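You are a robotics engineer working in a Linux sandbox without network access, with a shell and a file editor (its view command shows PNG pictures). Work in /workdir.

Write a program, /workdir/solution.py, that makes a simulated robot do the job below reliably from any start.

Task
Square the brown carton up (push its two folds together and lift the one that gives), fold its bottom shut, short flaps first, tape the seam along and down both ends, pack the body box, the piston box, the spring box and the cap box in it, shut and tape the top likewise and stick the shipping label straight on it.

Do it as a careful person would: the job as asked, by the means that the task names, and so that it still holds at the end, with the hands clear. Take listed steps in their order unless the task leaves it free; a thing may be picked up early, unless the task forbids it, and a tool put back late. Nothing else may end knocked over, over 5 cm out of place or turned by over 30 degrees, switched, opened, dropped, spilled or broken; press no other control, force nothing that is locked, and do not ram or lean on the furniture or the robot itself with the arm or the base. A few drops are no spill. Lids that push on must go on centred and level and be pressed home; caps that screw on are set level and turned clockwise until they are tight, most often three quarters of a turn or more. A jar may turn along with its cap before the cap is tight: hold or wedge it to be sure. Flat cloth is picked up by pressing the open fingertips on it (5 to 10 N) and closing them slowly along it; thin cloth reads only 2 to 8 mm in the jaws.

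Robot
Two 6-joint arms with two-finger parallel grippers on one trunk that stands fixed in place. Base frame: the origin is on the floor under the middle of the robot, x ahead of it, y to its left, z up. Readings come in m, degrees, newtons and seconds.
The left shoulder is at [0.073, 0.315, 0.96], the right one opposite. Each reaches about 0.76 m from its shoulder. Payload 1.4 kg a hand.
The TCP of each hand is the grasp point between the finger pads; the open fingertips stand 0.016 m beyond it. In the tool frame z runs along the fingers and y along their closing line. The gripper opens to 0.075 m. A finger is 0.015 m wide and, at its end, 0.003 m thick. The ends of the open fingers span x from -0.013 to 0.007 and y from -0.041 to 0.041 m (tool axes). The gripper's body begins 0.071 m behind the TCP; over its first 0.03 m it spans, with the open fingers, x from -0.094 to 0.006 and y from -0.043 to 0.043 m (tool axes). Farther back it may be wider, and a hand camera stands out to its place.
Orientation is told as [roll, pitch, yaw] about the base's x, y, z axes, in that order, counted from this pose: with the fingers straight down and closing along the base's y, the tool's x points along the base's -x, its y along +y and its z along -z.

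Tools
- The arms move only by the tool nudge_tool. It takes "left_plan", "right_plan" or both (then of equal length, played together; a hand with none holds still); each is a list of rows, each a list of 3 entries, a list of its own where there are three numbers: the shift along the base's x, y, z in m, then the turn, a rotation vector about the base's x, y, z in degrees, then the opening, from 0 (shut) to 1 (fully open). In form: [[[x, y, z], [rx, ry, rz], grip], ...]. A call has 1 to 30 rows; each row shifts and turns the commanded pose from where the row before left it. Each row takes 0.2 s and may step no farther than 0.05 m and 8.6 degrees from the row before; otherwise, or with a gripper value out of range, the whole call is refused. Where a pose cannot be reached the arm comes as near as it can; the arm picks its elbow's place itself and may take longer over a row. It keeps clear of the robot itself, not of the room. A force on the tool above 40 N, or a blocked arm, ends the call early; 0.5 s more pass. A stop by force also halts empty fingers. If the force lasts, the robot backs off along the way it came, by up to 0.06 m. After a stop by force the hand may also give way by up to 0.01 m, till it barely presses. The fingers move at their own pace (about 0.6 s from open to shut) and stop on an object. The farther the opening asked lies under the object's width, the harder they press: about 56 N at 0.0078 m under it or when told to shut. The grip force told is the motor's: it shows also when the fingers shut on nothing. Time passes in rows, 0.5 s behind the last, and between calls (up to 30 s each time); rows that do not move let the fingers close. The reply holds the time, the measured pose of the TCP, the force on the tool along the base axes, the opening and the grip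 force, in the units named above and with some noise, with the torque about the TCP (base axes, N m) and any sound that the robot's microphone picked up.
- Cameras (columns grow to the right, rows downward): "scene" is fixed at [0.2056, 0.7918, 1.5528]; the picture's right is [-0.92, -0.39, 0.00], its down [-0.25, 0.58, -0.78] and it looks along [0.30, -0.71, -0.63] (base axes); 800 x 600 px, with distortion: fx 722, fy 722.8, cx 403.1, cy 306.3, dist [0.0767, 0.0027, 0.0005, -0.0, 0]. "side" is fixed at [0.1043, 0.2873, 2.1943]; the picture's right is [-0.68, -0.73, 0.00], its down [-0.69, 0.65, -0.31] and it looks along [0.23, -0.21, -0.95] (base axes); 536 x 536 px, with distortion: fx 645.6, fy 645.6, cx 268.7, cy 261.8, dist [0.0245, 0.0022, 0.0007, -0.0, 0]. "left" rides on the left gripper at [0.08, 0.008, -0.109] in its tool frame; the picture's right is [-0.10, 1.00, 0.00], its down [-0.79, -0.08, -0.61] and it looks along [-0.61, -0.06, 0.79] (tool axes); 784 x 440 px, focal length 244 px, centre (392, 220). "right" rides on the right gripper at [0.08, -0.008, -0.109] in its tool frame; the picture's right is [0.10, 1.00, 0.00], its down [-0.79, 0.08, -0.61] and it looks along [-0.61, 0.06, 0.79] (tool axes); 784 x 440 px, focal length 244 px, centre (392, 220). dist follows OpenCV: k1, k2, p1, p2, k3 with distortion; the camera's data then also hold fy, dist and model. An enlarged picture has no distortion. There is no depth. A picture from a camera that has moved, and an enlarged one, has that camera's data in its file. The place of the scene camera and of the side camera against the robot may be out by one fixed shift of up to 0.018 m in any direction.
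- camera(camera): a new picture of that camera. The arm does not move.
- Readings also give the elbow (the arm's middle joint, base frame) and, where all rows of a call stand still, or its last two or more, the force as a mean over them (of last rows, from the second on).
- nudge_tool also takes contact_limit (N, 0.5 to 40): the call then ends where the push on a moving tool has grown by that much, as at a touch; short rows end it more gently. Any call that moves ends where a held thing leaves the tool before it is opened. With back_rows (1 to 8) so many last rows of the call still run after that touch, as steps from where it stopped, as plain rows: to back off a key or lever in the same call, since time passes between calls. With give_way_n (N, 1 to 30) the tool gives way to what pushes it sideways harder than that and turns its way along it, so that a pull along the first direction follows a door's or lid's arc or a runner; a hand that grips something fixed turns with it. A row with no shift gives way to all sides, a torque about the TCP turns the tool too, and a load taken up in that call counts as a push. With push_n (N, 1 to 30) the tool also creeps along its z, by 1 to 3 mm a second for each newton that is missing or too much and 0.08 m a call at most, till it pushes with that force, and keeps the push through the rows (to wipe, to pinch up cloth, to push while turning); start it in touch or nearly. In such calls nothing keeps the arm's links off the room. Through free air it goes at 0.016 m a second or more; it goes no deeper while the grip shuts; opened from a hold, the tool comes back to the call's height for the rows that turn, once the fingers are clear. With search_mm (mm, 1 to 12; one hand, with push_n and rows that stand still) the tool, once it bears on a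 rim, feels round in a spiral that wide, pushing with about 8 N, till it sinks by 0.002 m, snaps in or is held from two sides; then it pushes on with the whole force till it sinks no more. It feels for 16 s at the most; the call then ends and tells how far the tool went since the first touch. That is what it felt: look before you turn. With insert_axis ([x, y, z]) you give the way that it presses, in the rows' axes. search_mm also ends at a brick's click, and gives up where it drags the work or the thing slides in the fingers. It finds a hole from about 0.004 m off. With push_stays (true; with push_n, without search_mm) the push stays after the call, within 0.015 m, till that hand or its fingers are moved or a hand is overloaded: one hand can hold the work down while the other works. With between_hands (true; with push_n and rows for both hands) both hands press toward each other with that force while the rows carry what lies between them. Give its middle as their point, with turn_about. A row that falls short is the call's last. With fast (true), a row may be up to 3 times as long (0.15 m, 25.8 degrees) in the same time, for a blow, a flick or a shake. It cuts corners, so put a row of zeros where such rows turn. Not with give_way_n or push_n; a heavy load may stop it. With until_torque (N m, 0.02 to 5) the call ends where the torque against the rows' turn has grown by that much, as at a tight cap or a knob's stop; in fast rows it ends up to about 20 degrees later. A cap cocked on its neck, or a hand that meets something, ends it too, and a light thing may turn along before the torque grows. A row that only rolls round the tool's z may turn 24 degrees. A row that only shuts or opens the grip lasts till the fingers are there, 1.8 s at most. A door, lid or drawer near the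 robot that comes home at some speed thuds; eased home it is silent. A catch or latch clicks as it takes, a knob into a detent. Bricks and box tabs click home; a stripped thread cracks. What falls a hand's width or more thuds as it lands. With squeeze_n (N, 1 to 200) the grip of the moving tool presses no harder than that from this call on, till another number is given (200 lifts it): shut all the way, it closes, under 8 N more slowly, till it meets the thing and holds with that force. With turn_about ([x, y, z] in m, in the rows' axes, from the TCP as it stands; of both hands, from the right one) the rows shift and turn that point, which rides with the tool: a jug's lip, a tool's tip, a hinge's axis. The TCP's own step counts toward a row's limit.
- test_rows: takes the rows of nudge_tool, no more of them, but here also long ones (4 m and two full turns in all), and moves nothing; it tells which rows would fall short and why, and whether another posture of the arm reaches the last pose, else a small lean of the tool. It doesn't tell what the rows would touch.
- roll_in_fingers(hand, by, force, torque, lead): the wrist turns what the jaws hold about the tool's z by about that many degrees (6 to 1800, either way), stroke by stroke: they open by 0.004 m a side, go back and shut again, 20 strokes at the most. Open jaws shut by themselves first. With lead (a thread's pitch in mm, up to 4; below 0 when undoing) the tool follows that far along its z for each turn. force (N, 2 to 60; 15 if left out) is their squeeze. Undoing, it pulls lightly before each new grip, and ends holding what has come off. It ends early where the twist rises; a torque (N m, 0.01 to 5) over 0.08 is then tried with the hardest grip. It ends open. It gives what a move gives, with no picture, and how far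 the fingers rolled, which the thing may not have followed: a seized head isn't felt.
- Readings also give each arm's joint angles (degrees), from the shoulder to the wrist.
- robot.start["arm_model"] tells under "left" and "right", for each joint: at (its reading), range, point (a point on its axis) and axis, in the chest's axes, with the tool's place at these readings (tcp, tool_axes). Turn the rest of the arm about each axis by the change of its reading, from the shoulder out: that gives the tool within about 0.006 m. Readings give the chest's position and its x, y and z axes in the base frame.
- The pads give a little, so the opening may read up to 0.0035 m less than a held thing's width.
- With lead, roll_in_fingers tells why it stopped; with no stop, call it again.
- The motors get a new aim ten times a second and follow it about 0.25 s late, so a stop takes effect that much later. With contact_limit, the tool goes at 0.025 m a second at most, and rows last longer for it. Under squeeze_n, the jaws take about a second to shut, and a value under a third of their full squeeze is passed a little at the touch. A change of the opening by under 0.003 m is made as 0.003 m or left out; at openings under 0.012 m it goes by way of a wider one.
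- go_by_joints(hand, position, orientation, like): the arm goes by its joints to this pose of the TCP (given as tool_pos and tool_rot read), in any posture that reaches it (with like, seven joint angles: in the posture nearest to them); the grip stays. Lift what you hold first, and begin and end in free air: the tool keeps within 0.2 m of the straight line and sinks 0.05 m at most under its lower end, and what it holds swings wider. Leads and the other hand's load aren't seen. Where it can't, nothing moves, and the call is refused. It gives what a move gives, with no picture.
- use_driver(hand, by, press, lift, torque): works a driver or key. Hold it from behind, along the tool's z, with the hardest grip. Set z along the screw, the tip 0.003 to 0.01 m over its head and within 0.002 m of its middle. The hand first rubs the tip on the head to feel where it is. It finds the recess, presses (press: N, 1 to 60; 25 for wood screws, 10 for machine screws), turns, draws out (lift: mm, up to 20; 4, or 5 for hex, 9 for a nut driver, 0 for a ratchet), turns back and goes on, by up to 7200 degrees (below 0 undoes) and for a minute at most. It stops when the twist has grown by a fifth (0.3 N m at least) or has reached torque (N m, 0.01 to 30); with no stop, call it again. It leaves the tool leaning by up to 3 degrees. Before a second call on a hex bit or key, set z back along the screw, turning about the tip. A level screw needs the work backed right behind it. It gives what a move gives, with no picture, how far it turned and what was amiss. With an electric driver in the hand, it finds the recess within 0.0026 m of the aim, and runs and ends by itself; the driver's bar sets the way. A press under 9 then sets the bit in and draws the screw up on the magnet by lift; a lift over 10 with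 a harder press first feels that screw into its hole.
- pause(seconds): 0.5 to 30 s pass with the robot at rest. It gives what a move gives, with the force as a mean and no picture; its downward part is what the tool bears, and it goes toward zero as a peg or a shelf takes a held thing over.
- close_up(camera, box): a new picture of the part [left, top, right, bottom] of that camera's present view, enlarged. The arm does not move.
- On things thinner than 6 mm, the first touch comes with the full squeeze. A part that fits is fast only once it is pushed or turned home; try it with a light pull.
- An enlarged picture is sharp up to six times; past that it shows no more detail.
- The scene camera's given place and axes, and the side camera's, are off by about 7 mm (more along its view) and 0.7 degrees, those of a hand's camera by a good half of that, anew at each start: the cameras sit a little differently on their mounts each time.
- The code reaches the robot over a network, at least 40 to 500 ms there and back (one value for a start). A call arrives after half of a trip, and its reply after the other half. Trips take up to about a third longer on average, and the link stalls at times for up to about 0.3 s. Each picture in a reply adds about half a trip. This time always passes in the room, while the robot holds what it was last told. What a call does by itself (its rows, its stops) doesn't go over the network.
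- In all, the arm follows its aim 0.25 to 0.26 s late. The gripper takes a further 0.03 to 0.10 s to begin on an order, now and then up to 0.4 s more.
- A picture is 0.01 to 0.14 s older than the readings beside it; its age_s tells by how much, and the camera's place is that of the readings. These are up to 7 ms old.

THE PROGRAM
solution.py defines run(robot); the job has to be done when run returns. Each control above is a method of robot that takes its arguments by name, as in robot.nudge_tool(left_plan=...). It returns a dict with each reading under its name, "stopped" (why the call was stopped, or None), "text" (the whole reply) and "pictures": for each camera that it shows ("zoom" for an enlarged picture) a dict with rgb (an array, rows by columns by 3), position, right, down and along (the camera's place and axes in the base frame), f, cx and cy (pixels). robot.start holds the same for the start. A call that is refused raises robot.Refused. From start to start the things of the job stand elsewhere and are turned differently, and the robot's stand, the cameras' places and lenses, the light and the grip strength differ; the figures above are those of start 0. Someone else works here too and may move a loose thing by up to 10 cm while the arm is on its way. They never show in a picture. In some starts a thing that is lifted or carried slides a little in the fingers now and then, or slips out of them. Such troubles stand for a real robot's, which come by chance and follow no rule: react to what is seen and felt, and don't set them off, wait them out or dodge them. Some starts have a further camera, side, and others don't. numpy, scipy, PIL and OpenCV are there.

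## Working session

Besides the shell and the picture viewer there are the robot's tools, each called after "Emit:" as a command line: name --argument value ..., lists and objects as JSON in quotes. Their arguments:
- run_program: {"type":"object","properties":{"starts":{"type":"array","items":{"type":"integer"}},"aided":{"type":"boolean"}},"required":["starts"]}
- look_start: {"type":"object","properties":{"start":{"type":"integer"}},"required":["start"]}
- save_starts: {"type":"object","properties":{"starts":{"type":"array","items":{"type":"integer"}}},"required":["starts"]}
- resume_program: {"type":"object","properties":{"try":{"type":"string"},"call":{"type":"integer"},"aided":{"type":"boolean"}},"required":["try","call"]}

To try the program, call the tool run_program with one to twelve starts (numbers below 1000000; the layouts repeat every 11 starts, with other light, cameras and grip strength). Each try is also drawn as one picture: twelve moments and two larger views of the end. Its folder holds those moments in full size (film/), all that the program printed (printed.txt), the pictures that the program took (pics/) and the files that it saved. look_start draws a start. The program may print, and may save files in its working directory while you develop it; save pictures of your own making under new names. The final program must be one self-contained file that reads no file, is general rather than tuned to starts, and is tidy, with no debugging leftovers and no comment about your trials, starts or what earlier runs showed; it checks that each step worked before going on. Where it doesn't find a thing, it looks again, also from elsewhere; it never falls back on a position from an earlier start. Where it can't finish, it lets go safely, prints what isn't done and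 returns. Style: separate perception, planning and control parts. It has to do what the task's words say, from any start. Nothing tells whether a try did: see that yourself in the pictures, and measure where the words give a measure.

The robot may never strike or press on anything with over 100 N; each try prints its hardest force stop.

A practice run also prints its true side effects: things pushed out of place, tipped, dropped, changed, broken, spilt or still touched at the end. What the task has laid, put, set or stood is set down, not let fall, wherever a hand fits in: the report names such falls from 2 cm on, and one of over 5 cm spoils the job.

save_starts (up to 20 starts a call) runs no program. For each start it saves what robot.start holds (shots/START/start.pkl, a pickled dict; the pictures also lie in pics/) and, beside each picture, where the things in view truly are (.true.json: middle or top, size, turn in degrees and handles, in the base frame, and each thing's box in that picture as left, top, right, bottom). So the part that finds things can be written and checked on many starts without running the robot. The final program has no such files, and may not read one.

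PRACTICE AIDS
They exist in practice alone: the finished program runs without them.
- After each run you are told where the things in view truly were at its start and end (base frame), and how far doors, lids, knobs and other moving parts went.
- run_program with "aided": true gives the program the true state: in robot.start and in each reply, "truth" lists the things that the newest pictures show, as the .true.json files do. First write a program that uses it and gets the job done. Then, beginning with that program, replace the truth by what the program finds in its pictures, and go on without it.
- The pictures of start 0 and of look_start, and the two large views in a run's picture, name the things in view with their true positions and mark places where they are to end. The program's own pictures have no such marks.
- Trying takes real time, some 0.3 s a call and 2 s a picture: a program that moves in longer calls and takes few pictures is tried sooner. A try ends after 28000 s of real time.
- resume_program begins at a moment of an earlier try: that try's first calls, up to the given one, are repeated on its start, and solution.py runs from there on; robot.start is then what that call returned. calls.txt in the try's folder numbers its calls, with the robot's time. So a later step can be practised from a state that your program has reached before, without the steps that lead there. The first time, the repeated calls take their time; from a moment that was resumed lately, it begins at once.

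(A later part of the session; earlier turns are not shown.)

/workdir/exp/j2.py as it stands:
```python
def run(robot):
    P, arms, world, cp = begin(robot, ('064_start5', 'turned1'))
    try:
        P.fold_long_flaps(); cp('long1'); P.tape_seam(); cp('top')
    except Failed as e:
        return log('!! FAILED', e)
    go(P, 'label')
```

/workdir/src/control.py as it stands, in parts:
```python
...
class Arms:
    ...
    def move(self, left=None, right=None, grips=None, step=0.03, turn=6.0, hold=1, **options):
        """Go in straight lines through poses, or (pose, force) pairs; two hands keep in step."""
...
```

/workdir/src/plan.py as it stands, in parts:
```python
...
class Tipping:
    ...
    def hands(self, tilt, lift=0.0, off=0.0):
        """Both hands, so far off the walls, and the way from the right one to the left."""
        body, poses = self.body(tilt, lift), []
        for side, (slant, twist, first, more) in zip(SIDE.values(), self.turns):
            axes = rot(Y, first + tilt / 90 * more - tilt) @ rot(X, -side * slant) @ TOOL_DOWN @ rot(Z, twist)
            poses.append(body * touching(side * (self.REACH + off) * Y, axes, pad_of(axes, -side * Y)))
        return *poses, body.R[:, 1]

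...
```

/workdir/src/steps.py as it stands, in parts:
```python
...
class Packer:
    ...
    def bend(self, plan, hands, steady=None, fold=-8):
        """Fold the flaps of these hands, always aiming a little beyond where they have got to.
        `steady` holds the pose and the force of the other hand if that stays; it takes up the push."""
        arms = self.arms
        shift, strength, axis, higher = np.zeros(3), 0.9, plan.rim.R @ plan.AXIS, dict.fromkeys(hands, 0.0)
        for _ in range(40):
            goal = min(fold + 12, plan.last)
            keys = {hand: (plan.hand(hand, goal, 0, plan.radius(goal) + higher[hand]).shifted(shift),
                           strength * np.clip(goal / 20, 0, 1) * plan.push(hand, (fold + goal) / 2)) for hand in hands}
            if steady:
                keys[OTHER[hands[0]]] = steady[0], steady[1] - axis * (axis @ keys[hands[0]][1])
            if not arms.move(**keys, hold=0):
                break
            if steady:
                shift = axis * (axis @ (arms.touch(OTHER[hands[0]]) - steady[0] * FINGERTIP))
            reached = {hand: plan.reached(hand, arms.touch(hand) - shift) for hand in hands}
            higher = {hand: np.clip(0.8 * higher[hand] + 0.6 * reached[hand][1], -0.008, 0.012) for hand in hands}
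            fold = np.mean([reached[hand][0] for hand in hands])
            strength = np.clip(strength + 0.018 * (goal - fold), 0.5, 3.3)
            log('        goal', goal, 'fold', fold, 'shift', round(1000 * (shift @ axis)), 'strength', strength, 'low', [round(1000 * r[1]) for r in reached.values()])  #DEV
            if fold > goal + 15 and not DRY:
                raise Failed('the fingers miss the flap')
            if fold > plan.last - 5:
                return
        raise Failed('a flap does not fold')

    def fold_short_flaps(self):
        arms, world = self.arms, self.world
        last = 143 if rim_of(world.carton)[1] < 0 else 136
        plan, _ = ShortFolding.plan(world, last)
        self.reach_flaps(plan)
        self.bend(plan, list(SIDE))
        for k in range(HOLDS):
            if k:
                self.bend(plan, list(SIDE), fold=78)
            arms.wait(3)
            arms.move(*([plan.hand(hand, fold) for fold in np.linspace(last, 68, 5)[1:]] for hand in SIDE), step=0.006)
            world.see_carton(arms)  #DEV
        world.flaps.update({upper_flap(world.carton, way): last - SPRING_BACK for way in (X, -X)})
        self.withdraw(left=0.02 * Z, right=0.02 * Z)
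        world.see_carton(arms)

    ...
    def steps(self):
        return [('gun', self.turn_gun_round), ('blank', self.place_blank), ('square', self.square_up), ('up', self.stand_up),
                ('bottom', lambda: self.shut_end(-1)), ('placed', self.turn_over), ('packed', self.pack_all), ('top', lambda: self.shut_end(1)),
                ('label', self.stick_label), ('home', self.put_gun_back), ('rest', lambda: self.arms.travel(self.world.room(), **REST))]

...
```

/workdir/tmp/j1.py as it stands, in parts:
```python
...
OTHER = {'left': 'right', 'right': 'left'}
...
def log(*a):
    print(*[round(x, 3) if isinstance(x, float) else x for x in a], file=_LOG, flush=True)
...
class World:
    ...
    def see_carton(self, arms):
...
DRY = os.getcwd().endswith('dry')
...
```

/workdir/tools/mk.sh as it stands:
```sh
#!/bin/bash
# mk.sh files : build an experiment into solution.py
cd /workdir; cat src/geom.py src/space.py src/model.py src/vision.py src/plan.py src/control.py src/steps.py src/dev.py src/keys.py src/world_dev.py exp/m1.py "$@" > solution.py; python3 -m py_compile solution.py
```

```bash
cd /workdir; cut -c1-180 runs/065_start5/log.txt | tail -n 32
```

```text
        goal 32.0 fold 20.0 shift -1 strength 2.124 low [-4]
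459 bend t833 L 570 83 890 e -4 -9 15/-2 -1 -1 F 6 9 3 w0 | R 513 -83 894 e 0 3 11/1 -0 0 F -5 -13 9 w74
        goal 32.0 fold 22.0 shift -2 strength 2.304 low [-5]
460 bend t834 L 569 82 892 e -4 -9 17/-2 -1 -1 F 6 10 2 w0 | R 513 -82 894 e -0 2 12/1 -0 0 F -8 -14 9 w74
        goal 34.0 fold 22.0 shift -2 strength 2.52 low [-5]
461 bend t834 L 569 81 894 e -5 -10 19/-3 -0 -1 F 5 12 2 w0 | R 514 -82 894 e 0 3 12/2 -0 1 F -6 -14 9 w74
        goal 34.0 fold 22.0 shift -3 strength 2.736 low [-6]
462 bend t835 L 567 79 899 e -7 -12 23/-3 0 -2 F 3 13 2 w0 | R 514 -81 894 e 0 4 12/2 -0 1 F -6 -14 7 w73
        goal 34.0 fold 24.0 shift -4 strength 2.916 low [-6]
463 bend t836 L 566 79 901 e -8 -12 25/-4 0 -2 F 2 12 3 w0 | R 514 -80 893 e 0 5 11/2 -1 1 F -7 -15 10 w73
        goal 36.0 fold 24.0 shift -5 strength 3.132 low [-6]
464 bend t837 L 565 77 905 e -9 -15 30/-4 0 -2 F 7 13 4 w0 | R 514 -79 892 e 0 7 11/2 -1 1 F -8 -16 10 w73
        goal 36.0 fold 26.0 shift -7 strength 3.3 low [-7]
465 bend t838 L 564 76 906 e -10 -16 31/-5 0 -3 F 5 13 3 w0 | R 515 -78 891 e 1 8 11/3 -1 1 F -6 -17 12 w73
        goal 38.0 fold 26.0 shift -8 strength 3.3 low [-8]
466 bend t838 L 563 75 907 e -10 -16 31/-5 0 -3 F 4 11 3 w0 | R 515 -79 892 e 1 8 12/3 -1 1 F -5 -13 9 w74
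        goal 38.0 fold 28.0 shift -8 strength 3.3 low [-8]
467 bend t839 L 562 74 909 e -12 -17 34/-5 1 -3 F 1 10 4 w0 | R 515 -78 891 e 1 9 11/3 -1 1 F -7 -16 12 w74
        goal 40.0 fold 30.0 shift -10 strength 3.3 low [-9]
468 bend t840 L 562 73 908 e -12 -18 33/-6 1 -3 F 2 11 4 w0 | R 516 -77 890 e 1 9 12/3 -1 1 F -8 -15 12 w74
        goal 42.0 fold 32.0 shift -11 strength 3.3 low [-9]
469 bend t841 L 560 72 909 e -13 -20 34/-6 1 -3 F 3 11 3 w0 | R 516 -76 889 e 2 10 12/4 -1 2 F -8 -15 13 w74
        goal 44.0 fold 34.0 shift -13 strength 3.3 low [-11]
470 bend t842 L 560 71 910 e -14 -21 35/-6 1 -3 F 4 10 4 w0 | R 517 -75 888 e 2 12 12/4 -1 2 F -7 -15 14 w74
        goal 46.0 fold 36.0 shift -15 strength 3.3 low [-12]
471 bend t842 L 558 69 911 e -15 -22 35/-6 1 -3 F 4 9 2 w0 | R 517 -74 887 e 2 14 12/5 -1 2 F -6 -12 14 w74
        goal 48.0 fold 40.0 shift -17 strength 3.3 low [-13]
472 bend t843 L 558 67 909 e -16 -24 34/-6 1 -4 F 2 7 2 w0 | R 518 -72 884 e 3 15 11/5 -1 2 F -5 -13 15 w74
        goal 52.0 fold 44.0 shift -20 strength 3.3 low [-15]
473 bend t844 L 553 59 906 e -21 -33 31/-6 1 -4 F 2 4 2 w0 | R 523 -53 855 e 7 34 -15/6 -2 3 F 0 -3 5 w75
        goal 56.0 fold 74.0 shift -30 strength 2.976 low [-23]
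!! FAILED the fingers miss the flap
```

```bash
cd /workdir; python3 - <<'E'
s=open('src/steps.py').read()
s=s.replace("""                keys[OTHER[hands[0]]] = steady[0], steady[1] - axis * (axis @ keys[hands[0]][1])
            if not arms.move(**keys, hold=0):
""","""                push = axis @ keys[hands[0]][1]
                keys[OTHER[hands[0]]] = steady[0], steady[1] - push * axis - 0.6 * max(0.0, abs(push) - 4) * Z
            if not arms.move(**keys, hold=15 if strength > 2 else 0):
""")
s=s.replace("0.5, 3.3)","0.5, 2.7)")
s=s.replace("if fold > goal + 15 and not DRY:","if fold > goal + 15 and strength < 1.2 and not DRY:")
s=s.replace("""            log('        goal', goal,""","""            if strength > 2: self.world.see_carton(arms)  #DEV
            log('        goal', goal,""")
s=s.replace("< 0 else 136","< 0 else 138")
open('src/steps.py','w').write(s)
E
tools/mk.sh exp/j2.py
```

```text
(no output)
```

Emit:
resume_program --try "064_start5" --call 445 --aided true

```text
start 5: the program ran to its end; ended at 1148 s after 193 calls; force stops 0; side effects: none; picture: runs/066_start5/film.png
truly, at the start (base frame, m): brown carton middle [0.545, 0.173, 0.742], turned -88.0 degrees; body box middle [0.437, 0.437, 0.762], turned -88.0 degrees; brown carton inside top [0.503, 0.172, 0.818], turned -88.0 degrees; piston box middle [0.437, 0.349, 0.762], turned -93.0 degrees; spring box middle [0.559, 0.437, 0.762], turned -91.0 degrees; cap box middle [0.559, 0.349, 0.762], turned -87.0 degrees; shipping label middle [0.433, -0.351, 0.815], turned -106.0 degrees; brown carton back bottom flap middle [0.464, 0.021, 0.751], turned to 0.0 degrees (shut 90.0, open 0.0); brown carton right bottom flap middle [0.468, -0.009, 0.744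], turned to -0.0 degrees (shut 90.0, open 0.0); brown carton front bottom flap middle [0.459, 0.171, 0.742], turned to 0.0 degrees (shut 90.0, open 0.0); brown carton left bottom flap middle [0.462, 0.201, 0.748], turned to 0.0 degrees (shut 90.0, open 0.0); brown carton back wall middle [0.55, 0.023, 0.751], turned to 178.0 degrees (shut 90.0, open 0.0); brown carton left wall middle [0.544, 0.203, 0.748], turned to 2.0 degrees (shut 90.0, open 0.0); red tape gun middle [0.538, -0.175, 0.769], turned -2.0 degrees; grey goods tray middle [0.498, 0.393, 0.745], turned -90.0 degrees; brown carton back top flap middle [0.636, 0.026, 0.751], turned to 0.0 degrees (shut 90.0, open 0.0)
truly, at the end (base frame, m): brown carton middle [0.497, -0.071, 0.79], turned 157.0 degrees; body box middle [0.56, -0.047, 0.764], turned -123.0 degrees; piston box middle [0.588, 0.011, 0.764], turned -108.0 degrees; shipping label middle [0.545, 0.022, 0.84], turned -113.0 degrees; label feeder middle [0.458, -0.358, 0.777], turned -106.0 degrees; grey goods tray middle [0.498, 0.393, 0.745], turned -90.0 degrees; brown carton right wall middle [0.43, 0.042, 0.79], turned to 90.0 degrees (shut 90.0, open 0.0); brown carton right top flap middle [0.465, 0.027, 0.834], turned to 89.7 degrees (shut 90.0, open 0.0); red tape gun middle [0.537, -0.173, 0.769], turned -2.0 degrees; brown carton front top flap middle [0.512, -0.036, 0.838], turned to 90.0 degrees (shut 90.0, open 0.0); brown carton back top flap middle [0.543, 0.035, 0.838], turned to 90.0 degrees (shut 90.0, open 0.0)
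truly, parts that move: brown carton back bottom flap turns from 90 (shut) to 0 (open) degrees: 0 at the start, 0 to 90 on the way, 90 at the end; brown carton right bottom flap turns from 90 (shut) to 0 (open) degrees: -0 at the start, -0 to -0 on the way, -0 at the end; brown carton front bottom flap turns from 90 (shut) to 0 (open) degrees: 0 at the start, 0 to 90 on the way, 89.9 at the end; brown carton left bottom flap turns from 90 (shut) to 0 (open) degrees: 0 at the start, 0 to 89.7 on the way, 89.7 at the end; brown carton back wall turns from 90 (shut) to 0 (open) degrees: 178 at the start, 89.8 to 178 on the way, 90 at the end; brown carton left wall turns from 90 (shut) to 0 (open) degrees: 2 at the start, 2 to 90.1 on the way, 90 at the end; brown carton back top flap turns from 90 (shut) to 0 (open) degrees: 0 at the start, 0 to 90.3 on the way, 90 at the end; brown carton front top flap turns from 90 (shut) to 0 (open) degrees: -1.4 at the start, -1.4 to 90.3 on the way, 90 at the end
```

```bash
cd /workdir; cut -c1-170 runs/066_start5/log.txt | sed -n 14,75p; grep -E "!!|==" runs/066_start5/log.txt | cut -c1-200
```

```text
        goal 26.0 fold 14.0 shift -1 strength 1.368 low [-3]
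455 bend t830 L 570 87 876 e -3 -5 1/0 0 -0 F -0 7 0 w0 | R 509 -91 896 e -3 -4 7/1 1 0 F -4 -9 6 w74
        goal 26.0 fold 14.0 shift 0 strength 1.584 low [-3]
456 bend t831 L 570 87 877 e -4 -5 2/1 0 -0 F 4 8 1 w0 | R 509 -88 896 e -2 -1 7/1 0 0 F -4 -10 6 w74
        goal 26.0 fold 16.0 shift 0 strength 1.764 low [-3]
457 bend t832 L 569 88 871 e -5 -4 -5/1 1 0 F 0 8 2 w0 | R 510 -84 895 e -3 1 8/1 1 0 F -6 -12 5 w74
        goal 28.0 fold 16.0 shift 2 strength 1.98 low [-3]
458 bend t832 L 569 87 872 e -5 -4 -3/2 1 0 F 5 10 1 w0 | R 511 -83 895 e -2 1 9/1 1 0 F -5 -12 6 w74
   carton [ 0.518 -0.063  0.79 ] x [-0.95  0.32 -0.  ] y [-0.01 -0.    1.  ] open 90 kb=90 fb=90 lb=90 rb=90 kt=10 ft=15 lt=78 rt=80 n 10 fit 0.0020
        goal 28.0 fold 16.0 shift 2 strength 2.196 low [-3]
460 bend t836 L 569 87 867 e -5 -4 -9/2 0 0 F 5 11 2 w0 | R 511 -81 894 e -1 3 9/1 0 1 F -4 -12 6 w74
   carton [ 0.519 -0.063  0.79 ] x [-0.95  0.32 -0.  ] y [-0.01 -0.    1.  ] open 90 kb=90 fb=90 lb=90 rb=90 kt=10 ft=17 lt=79 rt=81 n 10 fit 0.0022
        goal 28.0 fold 18.0 shift 3 strength 2.376 low [-3]
462 bend t840 L 567 87 868 e -6 -4 -7/2 1 0 F 4 12 2 w0 | R 513 -78 893 e -1 4 8/2 0 1 F -5 -13 7 w74
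   carton [ 0.518 -0.063  0.789] x [-0.95  0.32 -0.  ] y [-0. -0.  1.] open 90 kb=90 fb=90 lb=90 rb=90 kt=10 ft=20 lt=81 rt=82 n 10 fit 0.0021
        goal 30.0 fold 20.0 shift 4 strength 2.556 low [-3]
464 bend t844 L 568 87 868 e -6 -4 -7/2 1 0 F 4 12 2 w0 | R 514 -71 889 e -0 9 6/2 0 1 F -6 -13 6 w74
   carton [ 0.518 -0.063  0.79 ] x [-0.95  0.32 -0.  ] y [-0.  0.  1.] open 90 kb=90 fb=90 lb=90 rb=90 kt=10 ft=28 lt=83 rt=84 n 10 fit 0.0020
        goal 32.0 fold 26.0 shift 4 strength 2.664 low [-2]
466 bend t848 L 561 74 867 e -12 -17 -8/2 1 -1 F 3 8 1 w0 | R 512 -51 862 e -6 24 -19/2 1 2 F -4 -7 2 w75
   carton [ 0.495 -0.072  0.79 ] x [-0.89  0.46 -0.  ] y [-0.01 -0.    1.  ] open 90 kb=90 fb=90 lb=90 rb=90 kt=7 ft=68 lt=88 rt=88 n 11 fit 0.0024
        goal 38.0 fold 66.0 shift -11 strength 2.16 low [-3]
468 bend t853 L 564 75 875 e -10 -16 -0/0 1 -1 F -0 1 -0 w0 | R 511 -57 835 e -12 13 -19/0 3 1 F -1 -1 10 w75
        goal 78.0 fold 90.0 shift -16 strength 1.944 low [-1]
469 push t854 L 565 75 877 e 0 -0 2/0 -1 0 F 3 0 -0 w0 | R 511 -57 834 e -1 1 -0/0 0 -0 F 0 -2 12 w75
470 fold_lon t855 L 566 76 881 e 1 1 4/0 -1 0 F 4 4 1 w0 | R 508 -54 839 e -4 -7 0/0 2 -1 F -3 -9 10 w56
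   carton [ 0.497 -0.071  0.79 ] x [-0.92  0.39 -0.  ] y [-0. -0.  1.] open 90 kb=90 fb=90 lb=90 rb=90 kt=5 ft=90 lt=90 rt=90 n 11 fit 0.0022
472 fold_lon t857 L 571 81 887 e 3 -0 6/0 -1 0 F 2 1 -0 w0 | R 509 -57 838 e 1 -3 -1/-1 0 -0 F -1 -2 10 w56
   carton [ 0.497 -0.071  0.79 ] x [-0.92  0.39 -0.  ] y [-0.01 -0.    1.  ] open 90 kb=90 fb=90 lb=90 rb=90 kt=2 ft=90 lt=90 rt=90 n 11 fit 0.0023
474 fold_lon t858 L 566 92 906 e -0 -2 3/0 -1 -0 F 1 1 -1 w0
475 bend t859 L 560 81 907 e -2 -3 3/-0 -0 0 F -2 2 1 w0 | R 509 -57 839 e 0 -0 0/-0 0 -0 F -0 -1 11 w56
        goal 4 fold 6.0 shift -1 strength 0.864 low [-3]
476 bend t860 L 557 72 904 e 1 2 3/-0 -1 1 F 5 5 1 w0 | R 509 -56 839 e 0 1 0/0 1 -0 F -5 -5 10 w56
        goal 18.0 fold 12.0 shift -2 strength 0.972 low [-1]
477 bend t861 L 556 66 902 e 3 3 2/0 -1 1 F 6 7 1 w0 | R 509 -55 839 e 0 2 1/0 0 0 F -3 -7 11 w56
        goal 24.0 fold 16.0 shift -2 strength 1.116 low [0]
478 bend t862 L 552 61 900 e 1 2 0/0 -1 0 F 1 5 2 w0 | R 509 -55 839 e 0 2 1/0 0 0 F -2 -6 13 w56
        goal 28.0 fold 22.0 shift -3 strength 1.224 low [1]
479 bend t862 L 549 54 897 e -0 2 -2/1 -1 1 F 4 7 3 w0 | R 509 -55 839 e 0 2 1/0 1 0 F -1 -6 14 w56
        goal 34.0 fold 28.0 shift -3 strength 1.332 low [2]
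480 bend t863 L 546 47 892 e -1 0 -5/1 -0 0 F 6 5 3 w0 | R 509 -55 839 e 0 2 1/0 1 0 F -2 -6 14 w56
        goal 40.0 fold 36.0 shift -3 strength 1.404 low [4]
481 bend t864 L 543 40 885 e -0 2 -8/2 -0 1 F 3 6 4 w0 | R 509 -55 839 e 0 2 1/0 0 0 F -2 -5 13 w56
        goal 48.0 fold 46.0 shift -3 strength 1.44 low [5]
482 bend t864 L 541 35 875 e 1 4 -11/3 -0 2 F 6 4 3 w0 | R 509 -56 839 e 0 1 1/0 0 0 F -2 -3 12 w56
        goal 58.0 fold 60.0 shift -2 strength 1.404 low [5]
483 bend t865 L 536 29 860 e -1 4 -12/3 -0 1 F 1 3 7 w0 | R 509 -56 838 e -0 1 0/0 1 0 F -2 -3 9 w56
        goal 72.0 fold 76.0 shift -2 strength 1.332 low [-1]
484 bend t866 L 535 28 850 e -2 3 -5/2 0 2 F -1 3 8 w0 | R 509 -57 839 e 0 -0 0/-0 1 -0 F 1 -1 11 w56
        goal 88.0 fold 88.0 shift -1 strength 1.332 low [-3]
485 push t867 L 535 28 850 e 0 1 1/0 -0 1 F 3 0 8 w0 | R 510 -59 838 e 1 -2 -0/0 0 -0 F 0 -1 11 w55
   carton [ 0.497 -0.071  0.79 ] x [-0.92  0.39 -0.  ] y [-0.    0.01  1.  ] open 90 kb=90 fb=90 lb=90 rb=90 kt=90 ft=90 lt=90 rt=90 n 10 fit 0.0023
488 fold_lon t882 L 553 60 908 e -0 -2 6/-0 -1 0 F -3 -0 -1 w0
   carton [ 0.497 -0.071  0.79 ] x [-0.92  0.39 -0.  ] y [-0. -0.  1.] open 90 kb=90 fb=90 lb=90 rb=90 kt=53 ft=90 lt=90 rt=90 n 11 fit 0.0023
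490 withdraw t884 L 561 79 922 e -0 -1 5/-0 -1 0 F -2 -0 0 w0
491 fold_lon t888 L 461 68 926 e -1 -0 -0/0 0 0 F 1 -0 0 w28
492 steer t889 L 458 58 904 e -1 -1 1/-0 0 0 F 0 -0 2 w28
493 steer t890 L 456 52 894 e -0 0 -2/0 0 0 F 0 0 1 w28
494 steer t890 L 452 47 886 e -1 1 -2/0 0 0 F -0 2 1 w28
495 steer t891 L 450 43 877 e -1 2 -2/1 0 -0 F 1 0 3 w28
496 steer t892 L 448 40 866 e -2 2 -3/1 0 -0 F 1 -1 5 w28
497 steer t893 L 448 39 858 e -1 5 0/1 0 0 F 1 1 7 w28
== checkpoint long1 call 503
== checkpoint top call 553
== checkpoint label call 604
== checkpoint home call 637
== checkpoint rest call 638
```

View /workdir/runs/066_start5/film.png

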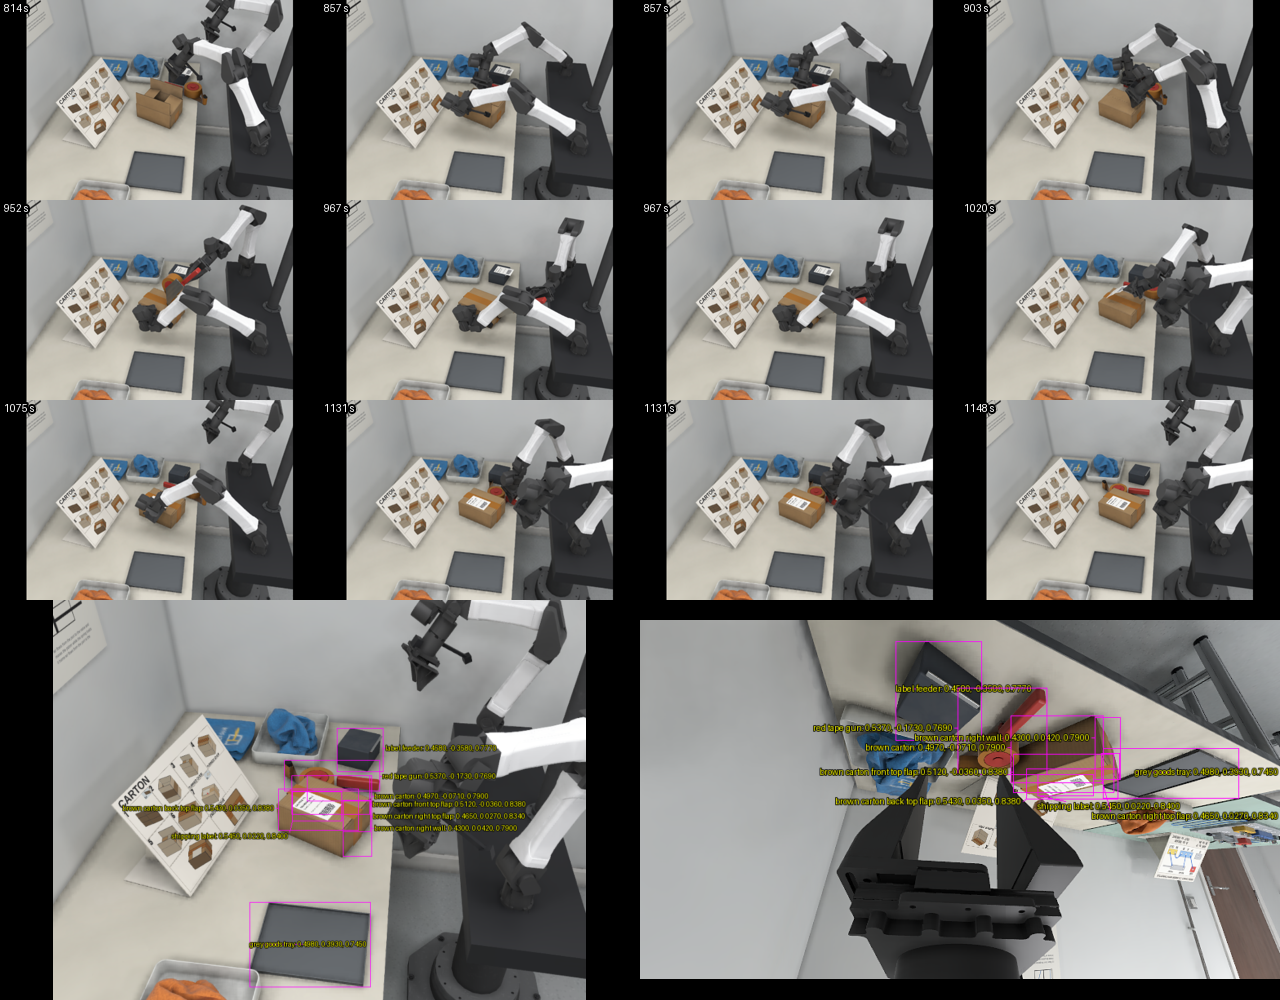

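```bash
cd /workdir; ls runs/066_start5/*.png | xargs -n1 basename | tr '\n' ' '; awk '/checkpoint top/,/checkpoint label/' runs/066_start5/log.txt | cut -c1-150
```

```text
film.png z538.png z552.png z560.png z563.png z571.png z574.png z578.png z582.png z586.png z603.png == checkpoint top call 553
   plan label (1, -1) [  51.6   30.    25.    35.7  -32.5 -103.4] 0.153
   label goal [0.54  0.029 0.841] -113.517
554 take_lab t1002 L 298 359 1033 e -2 -1 3/0 -0 -0 F 0 0 0 w0 | R 359 -331 847 e -3 1 2/-0 -1 0 F 1 1 0 w53
555 travel t1004 R 359 -331 847 e -3 1 2/-0 -1 0 F 1 0 -1 w26
556 take_lab t1006 R 382 -337 818 e -4 2 -0/0 0 1 F -1 1 2 w26
557 settle t1007 R 385 -339 817 e -1 -0 -1/-0 0 -0 F -1 0 -0 w26
558 settle t1008 R 386 -338 819 e 0 1 0/0 -0 -0 F -0 0 -2 w26
559 take_lab t1010 R 396 -341 853 e 1 0 3/-0 -1 0 F -0 0 -1 w26
   label [0.438, -0.352, 0.828] -106.0 0 [0.815, 0.841]
562 take_lab t1012 R 390 -339 849 e 0 1 2/0 -0 0 F 1 -0 -0 w0
   label [0.439, -0.353, 0.83] -106.0 0 [0.815, 0.845]
565 take_lab t1016 R 396 -341 930 e 1 1 3/0 -1 0 F 0 1 -1 w0
566 lay_labe t1020 R 505 42 952 e -5 1 -2/-0 0 -0 F -1 -2 -1 w0
567 lay_labe t1021 R 506 43 926 e -3 2 -1/-0 0 -0 F -0 0 0 w0
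568 settle t1022 R 507 42 927 e -2 1 0/-0 0 -0 F 0 -0 -1 w0
569 settle t1023 R 509 43 927 e -0 2 1/0 -0 0 F -0 2 -1 w0
570 settle t1023 R 510 42 927 e 1 1 0/1 -0 0 F -1 -0 -1 w0
   label [0.555, 0.024, 0.89] -112.0 43 [0.851, 0.928]
573 lay_labe t1028 R 491 48 861 e 1 -2 -1/0 -0 -0 F -1 -0 1 w0
   label [0.547, 0.021, 0.851] -113.0 1 [0.84, 0.863]
576 lay_labe t1034 L 601 41 888 e -0 0 1/-0 -0 -0 F 1 0 -0 w0
577 lay_labe t1037 L 576 18 857 e 1 -1 -0/1 -0 0 F 1 0 6 w0
   label [0.547, 0.021, 0.851] -113.0 0 [0.84, 0.862]
580 lay_labe t1039 R 493 45 863 e 0 -3 -5/-0 -0 -0 F 0 0 -1 w14
581 lay_labe t1042 R 463 61 862 e 2 -1 -2/0 -0 -0 F 0 1 -0 w14
   label [0.545, 0.022, 0.84] -113.0 0 [0.84, 0.84]
584 lay_labe t1044 R 441 38 877 e 1 -1 -2/1 -0 -0 F 1 1 -1 w14
585 lay_labe t1050 R 297 -358 1031 e -3 2 1/-1 -1 0 F 1 -1 0 w14
   label [0.545, 0.022, 0.84] -113.0 0 [0.84, 0.84]
588 push t1052 L 575 14 861 e -0 -3 4/-1 -0 -0 F 0 0 0 w0
589 press_la t1053 L 570 13 862 e -5 -1 -9/0 1 -0 F 0 -0 -2 w0
590 press_la t1055 L 570 -4 862 e -3 -2 -3/0 1 -0 F 1 0 -1 w0
591 press_la t1058 L 551 5 863 e -4 -1 -2/-0 1 -0 F 0 0 -0 w0
592 press_la t1060 L 535 12 861 e -3 -1 -4/-0 0 -1 F -0 0 -1 w0
593 press_la t1062 L 516 21 861 e -4 -0 -4/-0 1 -1 F 1 0 -1 w0
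594 press_la t1065 L 499 27 862 e -4 -1 -3/-1 0 -1 F 1 -0 -2 w0
595 press_la t1067 L 481 36 862 e -5 -0 -3/-0 1 -1 F -0 0 -0 w0
596 press_la t1070 L 498 72 863 e -4 -1 -3/-0 0 -1 F 0 -0 -1 w0
597 press_la t1072 L 515 65 861 e -4 0 -5/-0 1 -0 F 1 1 0 w0
598 press_la t1075 L 532 57 861 e -4 -1 -5/0 1 -0 F 0 -0 -0 w0
599 press_la t1077 L 550 50 861 e -4 -0 -4/-0 1 -0 F -0 1 -1 w0
600 press_la t1079 L 570 42 867 e -1 -1 1/-0 1 -0 F 0 1 -0 w0
601 press_la t1082 L 588 36 863 e -1 1 -3/0 1 0 F -0 1 0 w0
602 withdraw t1083 L 588 35 901 e -0 0 -4/0 1 0 F 2 -2 -1 w0
   label [0.544, 0.022, 0.84] -113.0 0 [0.84, 0.841]
== checkpoint label call 604
```

```bash
cd /workdir; mkdir -p old/v66 && cp src/*.py old/v66/; cat src/geom.py src/vision.py
```

```text
import itertools
import math
import numpy as np
import cv2
from scipy.spatial.transform import Rotation

# ---------------------------------------------------------------------------
# Geometry
# ---------------------------------------------------------------------------

X, Y, Z = np.eye(3)
TOOL_DOWN = np.diag([-1.0, 1.0, -1.0])


def vec(*values):
    return np.array(values, float)


def unit(v):
    v = np.asarray(v, float)
    return v / math.sqrt(v @ v)


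def cross(a, b):
    return vec(a[1] * b[2] - a[2] * b[1], a[2] * b[0] - a[0] * b[2], a[0] * b[1] - a[1] * b[0])


def rot(axis, degrees):
    return cv2.Rodrigues(unit(axis) * math.radians(degrees))[0]


def rotvec(matrix):
    """Rotation vector of a matrix, in degrees."""
    return np.degrees(Rotation.from_matrix(matrix).as_rotvec())


def from_rotvec(degrees):
    return cv2.Rodrigues(np.radians(np.asarray(degrees, float)))[0]


def wrap(degrees, period=360.0):
    return (degrees + period / 2) % period - period / 2


def heading(v):
    return math.degrees(math.atan2(v[1], v[0]))


def level(degrees):
    return vec(math.cos(math.radians(degrees)), math.sin(math.radians(degrees)), 0)


class Pose:
    """A rigid placement: position p and rotation matrix R."""

    def __init__(self, p=(0, 0, 0), R=None):
        self.p = np.array(p, float)
        self.R = np.eye(3) if R is None else np.array(R, float)

    def __mul__(self, other):
        if isinstance(other, Pose):
            return Pose(self.p + self.R @ other.p, self.R @ other.R)
        return np.asarray(other, float) @ self.R.T + self.p

    def inv(self):
        return Pose(-self.R.T @ self.p, self.R.T)

    def shifted(self, shift):
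        return Pose(self.p + np.asarray(shift, float), self.R)

    def backed(self, distance):
        """The same pose, drawn back along its own z."""
        return self.shifted(-distance * self.R[:, 2])

    def turned(self, axis, degrees, about=None):
        turn = rot(axis, degrees)
        about = self.p if about is None else np.asarray(about, float)
        return Pose(about + turn @ (self.p - about), turn @ self.R)

    def toward(self, other, share):
        turn = from_rotvec(share * rotvec(other.R @ self.R.T))
        return Pose(self.p + share * (other.p - self.p), turn @ self.R)

    def gap(self, other):
        """Distance (m) and angle (degrees) to another pose."""
        return np.linalg.norm(other.p - self.p), np.linalg.norm(rotvec(other.R @ self.R.T))

    def __repr__(self):
        return 'Pose(%s, %s)' % (np.round(self.p, 4).tolist(), np.round(to_rpy(self.R), 1).tolist())


def nudged(pose, values):
    """A pose shifted by the first three values and turned by the rotation vector in the last three."""
    return Pose(pose.p + values[:3], from_rotvec(values[3:6]) @ pose.R)


def from_rpy(rpy):
    return Rotation.from_euler('xyz', rpy, degrees=True).as_matrix() @ TOOL_DOWN


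def to_rpy(R):
    return Rotation.from_matrix(R @ TOOL_DOWN).as_euler('xyz', degrees=True)


def axes_zx(z, x):
    """Axes with this z, and x as near to the given direction as it can be."""
    z = unit(z)
    x = unit(np.asarray(x, float) - z * np.dot(x, z))
    return np.column_stack([x, cross(z, x), z])


def axes_zy(z, y):
    z = unit(z)
    y = unit(np.asarray(y, float) - z * np.dot(y, z))
    return np.column_stack([cross(y, z), y, z])


def aim(yaw, lean=0.0, roll=0.0):
    """Tool axes: fingers down, then leaning out by `lean` toward `yaw`, rolled about their own line."""
    return rot(Z, yaw) @ rot(Y, -lean) @ TOOL_DOWN @ rot(Z, roll)


# ---------------------------------------------------------------------------
# Kinematics
# ---------------------------------------------------------------------------

SIDE = {'left': 1.0, 'right': -1.0}
OTHER = {'left': 'right', 'right': 'left'}
SHOULDER_Z = 0.96
UPPER_ARM, FOREARM, FOREARM_RISE, WRIST, HAND, FINGER_OFFSET = 0.264, 0.245, 0.06, 0.074, 0.1663, 0.044
JOINT_RANGE = np.array([[-148, 173], [-88, 118], [2, 175], [-88, 88], [2, 178], [-118, 118]], float)


def arm_base(hand):
    return vec(0.06, 0.3 * SIDE[hand], SHOULDER_Z)


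def chain(hand, q):
    """The tool's pose, and a point on each joint's axis with that axis, at these joint angles."""
    side = SIDE[hand]
    yaw, upper, fore, pitch = np.radians([-side * q[0], q[1], q[1] + q[2] - 90, q[1] + q[2] + q[3] - 90])
    out, across = vec(math.cos(yaw), math.sin(yaw), 0), vec(-math.sin(yaw), math.cos(yaw), 0)

    def ahead(angle):
        return math.cos(angle) * out - math.sin(angle) * Z

    def above(angle):
        return math.sin(angle) * out + math.cos(angle) * Z

    shoulder = arm_base(hand) + 0.02 * out
    elbow = shoulder + UPPER_ARM * above(upper)
    forearm = elbow + FOREARM * ahead(fore) + FOREARM_RISE * above(fore)
    along, up = ahead(pitch), above(pitch)
    wrist = forearm + WRIST * along
    swing, roll = math.radians(side * (q[4] - 90)), math.radians(-side * q[5])
    z = math.cos(swing) * along + math.sin(swing) * across
    sideways = math.cos(swing) * across - math.sin(swing) * along
    x = math.sin(roll) * sideways - math.cos(roll) * up
    y = math.cos(roll) * sideways + math.sin(roll) * up
    tool = Pose(wrist + HAND * z + FINGER_OFFSET * x, np.array([x, y, z]).T)
    points = np.array([arm_base(hand), shoulder, elbow, forearm, wrist, wrist])
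    return tool, points, np.array([-side * Z, across, across, across, side * up, -side * z])


def forward(hand, q):
    return chain(hand, q)[0]


def inverse(hand, pose):
    """Joint angles (elbow up) for a tool pose, and their least distance from a limit in degrees."""
    side = SIDE[hand]
    w = pose.p - FINGER_OFFSET * pose.R[:, 0] - HAND * pose.R[:, 2] - arm_base(hand)
    yaw = math.atan2(w[1], w[0])
    c, s = math.cos(yaw), math.sin(yaw)
    local = np.array([[c, s, 0], [-s, c, 0], [0, 0, 1]]) @ pose.R
    z = local[:, 2]
    swing = math.asin(max(-1.0, min(1.0, z[1])))
    pitch = math.atan2(-z[2], z[0])
    if pitch < -math.pi / 2:
        pitch += 2 * math.pi
    r = math.hypot(w[0], w[1]) - 0.02 - WRIST * math.cos(pitch)
    h = w[2] + WRIST * math.sin(pitch)
    fore = math.hypot(FOREARM, FOREARM_RISE)
    cosine = (r * r + h * h - UPPER_ARM ** 2 - fore ** 2) / (2 * UPPER_ARM * fore)
    bend = math.acos(max(-1.0, min(1.0, cosine)))
    q2 = math.atan2(r, h) - math.atan2(fore * math.sin(bend), UPPER_ARM + fore * math.cos(bend))
    q3 = bend + math.atan2(FOREARM_RISE, FOREARM)
    q4 = pitch - q2 - (q3 - math.pi / 2)
    down = vec(-math.sin(pitch), 0, -math.cos(pitch))
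    roll = math.atan2(np.dot(cross(down, local[:, 0]), z), np.dot(down, local[:, 0]))
    q = np.degrees([-side * yaw, q2, q3, q4, math.pi / 2 + side * swing, -side * roll])
    q[3] = wrap(q[3])
    margin = min(np.min(q - JOINT_RANGE[:, 0]), np.min(JOINT_RANGE[:, 1] - q), math.degrees(bend) - 8)
    if cosine > 1:
        margin = min(margin, -8 - 200 * (cosine - 1))
    return q, margin


JOINT_STIFFNESS = np.array([80.0, 80.0, 80.0, 10.0, 10.0, 10.0])


def jacobian(hand, q, point):
    """Shift of a point fixed in the tool (rows 0-2) and turn (rows 3-5) for each radian of each joint."""
    tool, points, axes = chain(hand, q)
    return np.vstack([np.cross(axes, tool * point - points).T, axes.T])


# ---------------------------------------------------------------------------
# Perception: pictures and outlines
# ---------------------------------------------------------------------------

# Colours by their tint (log red/green, log green/blue, against white): hue in degrees, its tolerance, strength range.
COLOURS = {'card': (55, 17, 0.19, 0.53), 'tape': (56, 11, 0.54, 1.3), 'red': (3, 20, 0.42, 3), 'green': (146, 28, 0.27, 3),
           'yellow': (79, 11, 0.5, 3), 'blue': (-132, 28, 0.3, 3)}


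def ramp(values, width):
    return np.clip(values / width + 0.5, 0, 1)


class View:
    """A picture, with the place and axes (right, down, along) of its camera."""

    def __init__(self, picture, pose=None, white=None):
        self.rgb = np.ascontiguousarray(picture['rgb'])
        self.pose = pose or Pose(picture['position'], nearest_axes(np.array([picture[k] for k in ('right', 'down', 'along')], float).T))
        self.focus = vec(picture['f'], picture.get('fy', picture['f']))
        self.centre = vec(picture['cx'], picture['cy'])
        self.bend = (list(picture.get('dist', ())) + [0.0] * 4)[:4]
        self.size = vec(*self.rgb.shape[1::-1])
        logs = np.log(cv2.GaussianBlur(self.rgb.astype(np.float32), (0, 0), 0.6) + 6)
        tint = np.dstack([logs[..., 0] - logs[..., 1], logs[..., 1] - logs[..., 2], logs.mean(axis=2)])
        self.white = self._white(tint[::4, ::4].reshape(-1, 3)) if white is None else white
        self.tint = tint - self.white.astype(np.float32)
        self._shares = {}

    @staticmethod
    def _white(tints):
        """The tint of the plain, light surfaces that fill much of any picture."""
        light = tints[tints[:, 2] > np.percentile(tints[:, 2], 40)]
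        white = np.zeros(3)
        for limit in (0.3, 0.2, 0.12):
            near = light[np.hypot(*(light[:, :2] - white[:2]).T) < limit]
            white = np.median(near, axis=0) if len(near) > 20 else white
        return white

    def share(self, colour):
        """How much each pixel is of this colour, from 0 to 1."""
        if colour not in self._shares:
            a, b, light = np.moveaxis(self.tint, 2, 0)
            strength = np.hypot(a, b)
            if colour == 'dark':
                share = ramp(-0.62 - light, 0.3) * ramp(0.2 - strength, 0.1)
            elif colour == 'white':
                share = ramp(light + 0.45, 0.3) * ramp(0.19 - strength, 0.15)
            elif colour == 'brown':
                share = np.minimum(self.share('card') + self.share('tape'), 1)
            else:
                hue, spread, weakest, strongest = COLOURS[colour]
                off = np.abs(wrap(np.degrees(np.arctan2(b, a)) - hue))
                share = ramp(spread - off, 8) * ramp(strength - weakest, 0.7 * weakest) * ramp(strongest - strength, 0.1)
            self._shares[colour] = share.astype(np.float32)
        return self._shares[colour]

    def project(self, points, pose=None):
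        pose = pose or self.pose
        local = (np.atleast_2d(points) - pose.p) @ pose.R
        flat = local[:, :2] / np.maximum(local[:, 2:], 0.01)
        if self.bend[0]:
            square = np.minimum((flat ** 2).sum(axis=1, keepdims=True), 2)
            flat = flat * (1 + self.bend[0] * square + self.bend[1] * square ** 2)
        return self.centre + self.focus * flat

    def rays(self, pixels):
        bent = flat = (np.atleast_2d(pixels) - self.centre) / self.focus
        for _ in range(4 if self.bend[0] else 0):
            square = (flat ** 2).sum(axis=1, keepdims=True)
            flat = bent / (1 + self.bend[0] * square + self.bend[1] * square ** 2)
        rays = np.column_stack([flat, np.ones(len(flat))]) @ self.pose.R.T
        return rays / np.linalg.norm(rays, axis=1, keepdims=True)

    def lookup(self, image, pixels):
        """The image's values at these places (rows by columns by 2); not a number beyond its border."""
        return cv2.remap(image, pixels.astype(np.float32), None, cv2.INTER_LINEAR, borderValue=np.nan)


def nearest_axes(matrix):
    u, _, v = np.linalg.svd(matrix)
    return u @ v


def hits(boxes, eye, rays):
    """How far each ray goes till it meets each block (blocks by rays); infinite where it misses."""
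    axes = np.array([box.frame.R for box in boxes])
    halves = np.array([box.half for box in boxes])[:, None]
    start = (eye - np.array([box.frame.p for box in boxes]))[:, None] @ axes
    slope = rays @ axes + 1e-12
    a, b = (-halves - start) / slope, (halves - start) / slope
    near, far = np.minimum(a, b).max(axis=2), np.maximum(a, b).min(axis=2)
    return np.where((near <= far) & (far > 0), near, np.inf)


def hidden(spheres, eye, points):
    """Which of the points lie behind any of the spheres."""
    if spheres is None:
        return np.zeros(len(points), bool)
    spheres = spheres[np.linalg.norm(spheres[:, :3] - eye, axis=1) > spheres[:, 3] + 0.02]
    reach = np.linalg.norm(points - eye, axis=1, keepdims=True)
    along = np.clip((points - eye) / reach @ (spheres[:, :3] - eye).T, 0, reach)
    nearest = eye + along[..., None] * ((points - eye) / reach)[:, None]
    return (np.linalg.norm(nearest - spheres[:, :3], axis=2) < spheres[:, 3] + 0.004).any(axis=1)


def rims(box, eye, spacing):
    """Points along the edges that outline a block from the eye, with their directions, in the block's axes."""
    local = (eye - box.frame.p) @ box.frame.R
    points, directions = [], []
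    for k in range(3):
        i, j = (k + 1) % 3, (k + 2) % 3
        n = int(2 * box.half[k] / spacing)
        for si, sj in itertools.product((-1, 1), repeat=2):
            if n and (si * local[i] > box.half[i]) != (sj * local[j] > box.half[j]):
                row = np.zeros((n, 3))
                row[:, i], row[:, j], row[:, k] = si * box.half[i], sj * box.half[j], ((np.arange(n) + 0.5) * 2 / n - 1) * box.half[k]
                points.append(row)
                directions.append(np.tile(np.eye(3)[k], (n, 1)))
    return (np.vstack(points), np.vstack(directions)) if points else (np.zeros((0, 3)), np.zeros((0, 3)))


class Matches:
    """Points on the outlines of coloured blocks, each with the place where a view shows that outline."""

    def __init__(self, view, parts, reach, spheres=None, spacing=0.008):
        boxes, eye = [box for box, _ in parts], view.pose.p
        found = [(i, *rims(box, eye, spacing)) for i, (box, colour) in enumerate(parts) if colour]
        index = np.concatenate([np.full(len(local), i) for i, local, _ in found])
        local = np.vstack([local for _, local, _ in found])
        points = self._placed(boxes, index, local)
        tangents = self._placed(boxes, index, local + 1e-3 * np.vstack([along for _, _, along in found]))
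        pixels = view.project(points)
        normals = (view.project(tangents) - pixels) @ [[0, 1], [-1, 0]]
        normals /= np.linalg.norm(normals, axis=1, keepdims=True) + 1e-12
        outward = ((pixels - view.project(np.array([box.frame.p for box in boxes]))[index]) * normals).sum(axis=1)
        normals *= np.where(outward < 0, -1, 1)[:, None]
        colours = np.array([colour or '' for _, colour in parts])
        distance = np.linalg.norm(points - eye, axis=1)
        keep = (points - eye) @ view.pose.R[:, 2] > 0.03
        keep &= hits(boxes, eye, (points - eye) / distance[:, None]).min(axis=0) > distance - 0.003
        for beyond in (1.5, 4.0):
            behind = hits(boxes, eye, view.rays(pixels + beyond * normals))
            keep &= np.isinf(behind.min(axis=0)) | (colours[behind.argmin(axis=0)] != colours[index])
        keep &= ~hidden(spheres, eye, points) & np.all((pixels > 2) & (pixels < view.size - 3), axis=1)
        self.expected = keep.sum()
        shift, quality = np.zeros(len(points)), np.zeros(len(points))
        for colour in set(colours[index[keep]]):
            chosen = keep & (colours[index] == colour)
            shift[chosen], quality[chosen] = self._search(view, colour, pixels[chosen], normals[chosen], reach)
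        keep &= quality > 0.4
        self.view, self.index, self.local, self.normals = view, index[keep], local[keep], normals[keep]
        self.targets = (pixels + shift[:, None] * normals)[keep]

    @staticmethod
    def _placed(boxes, index, local):
        axes, middles = np.array([box.frame.R for box in boxes]), np.array([box.frame.p for box in boxes])
        return np.einsum('nij,nj->ni', axes[index], local) + middles[index]

    @staticmethod
    def _search(view, colour, pixels, normals, reach):
        """Where along each normal the colour ends, and how clearly."""
        depth = int(np.clip(reach / 2, 2, 6))
        steps = np.arange(-round(reach) - depth, round(reach) + depth + 1)
        profile = view.lookup(view.share(colour), pixels[:, None] + steps[:, None] * normals[:, None])
        kernel = np.r_[np.ones(depth), 0, -np.ones(depth)] / depth
        drop = np.nan_to_num(np.lib.stride_tricks.sliding_window_view(profile, len(kernel), axis=1) @ kernel)
        offsets = steps[depth:-depth]
        top = (drop * (1 - 0.4 * np.abs(offsets) / reach)).argmax(axis=1)
        near = np.maximum(drop, 0) ** 2 * (np.abs(np.arange(len(offsets)) - top[:, None]) <= 2)
        return near @ offsets / (near.sum(axis=1) + 1e-9), drop[np.arange(len(top)), top]

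    def misses(self, parts, pose=None):
        """How far, in pixels, the outlines of these parts lie from the places found."""
        points = self._placed([box for box, _ in parts], self.index, self.local)
        return ((self.view.project(points, pose) - self.targets) * self.normals).sum(axis=1)


def solve(misses, start, spread, centre, scale, rounds=4):
    """Robust least squares: parameters that make the misses small, drawn weakly toward `centre`."""
    values = np.array(start, float)
    for _ in range(rounds):
        now = misses(values)
        slope = np.array([(misses(values + 1e-3 * step) - now) / 1e-3 for step in np.diag(spread)]).T
        weighted = slope.T / (1 + (now / scale) ** 2) / (4 * max(scale, 1.5) ** 2)
        values = values - spread * np.linalg.solve(weighted @ slope + np.eye(len(values)), weighted @ now + (values - centre) / spread)
    return values
```

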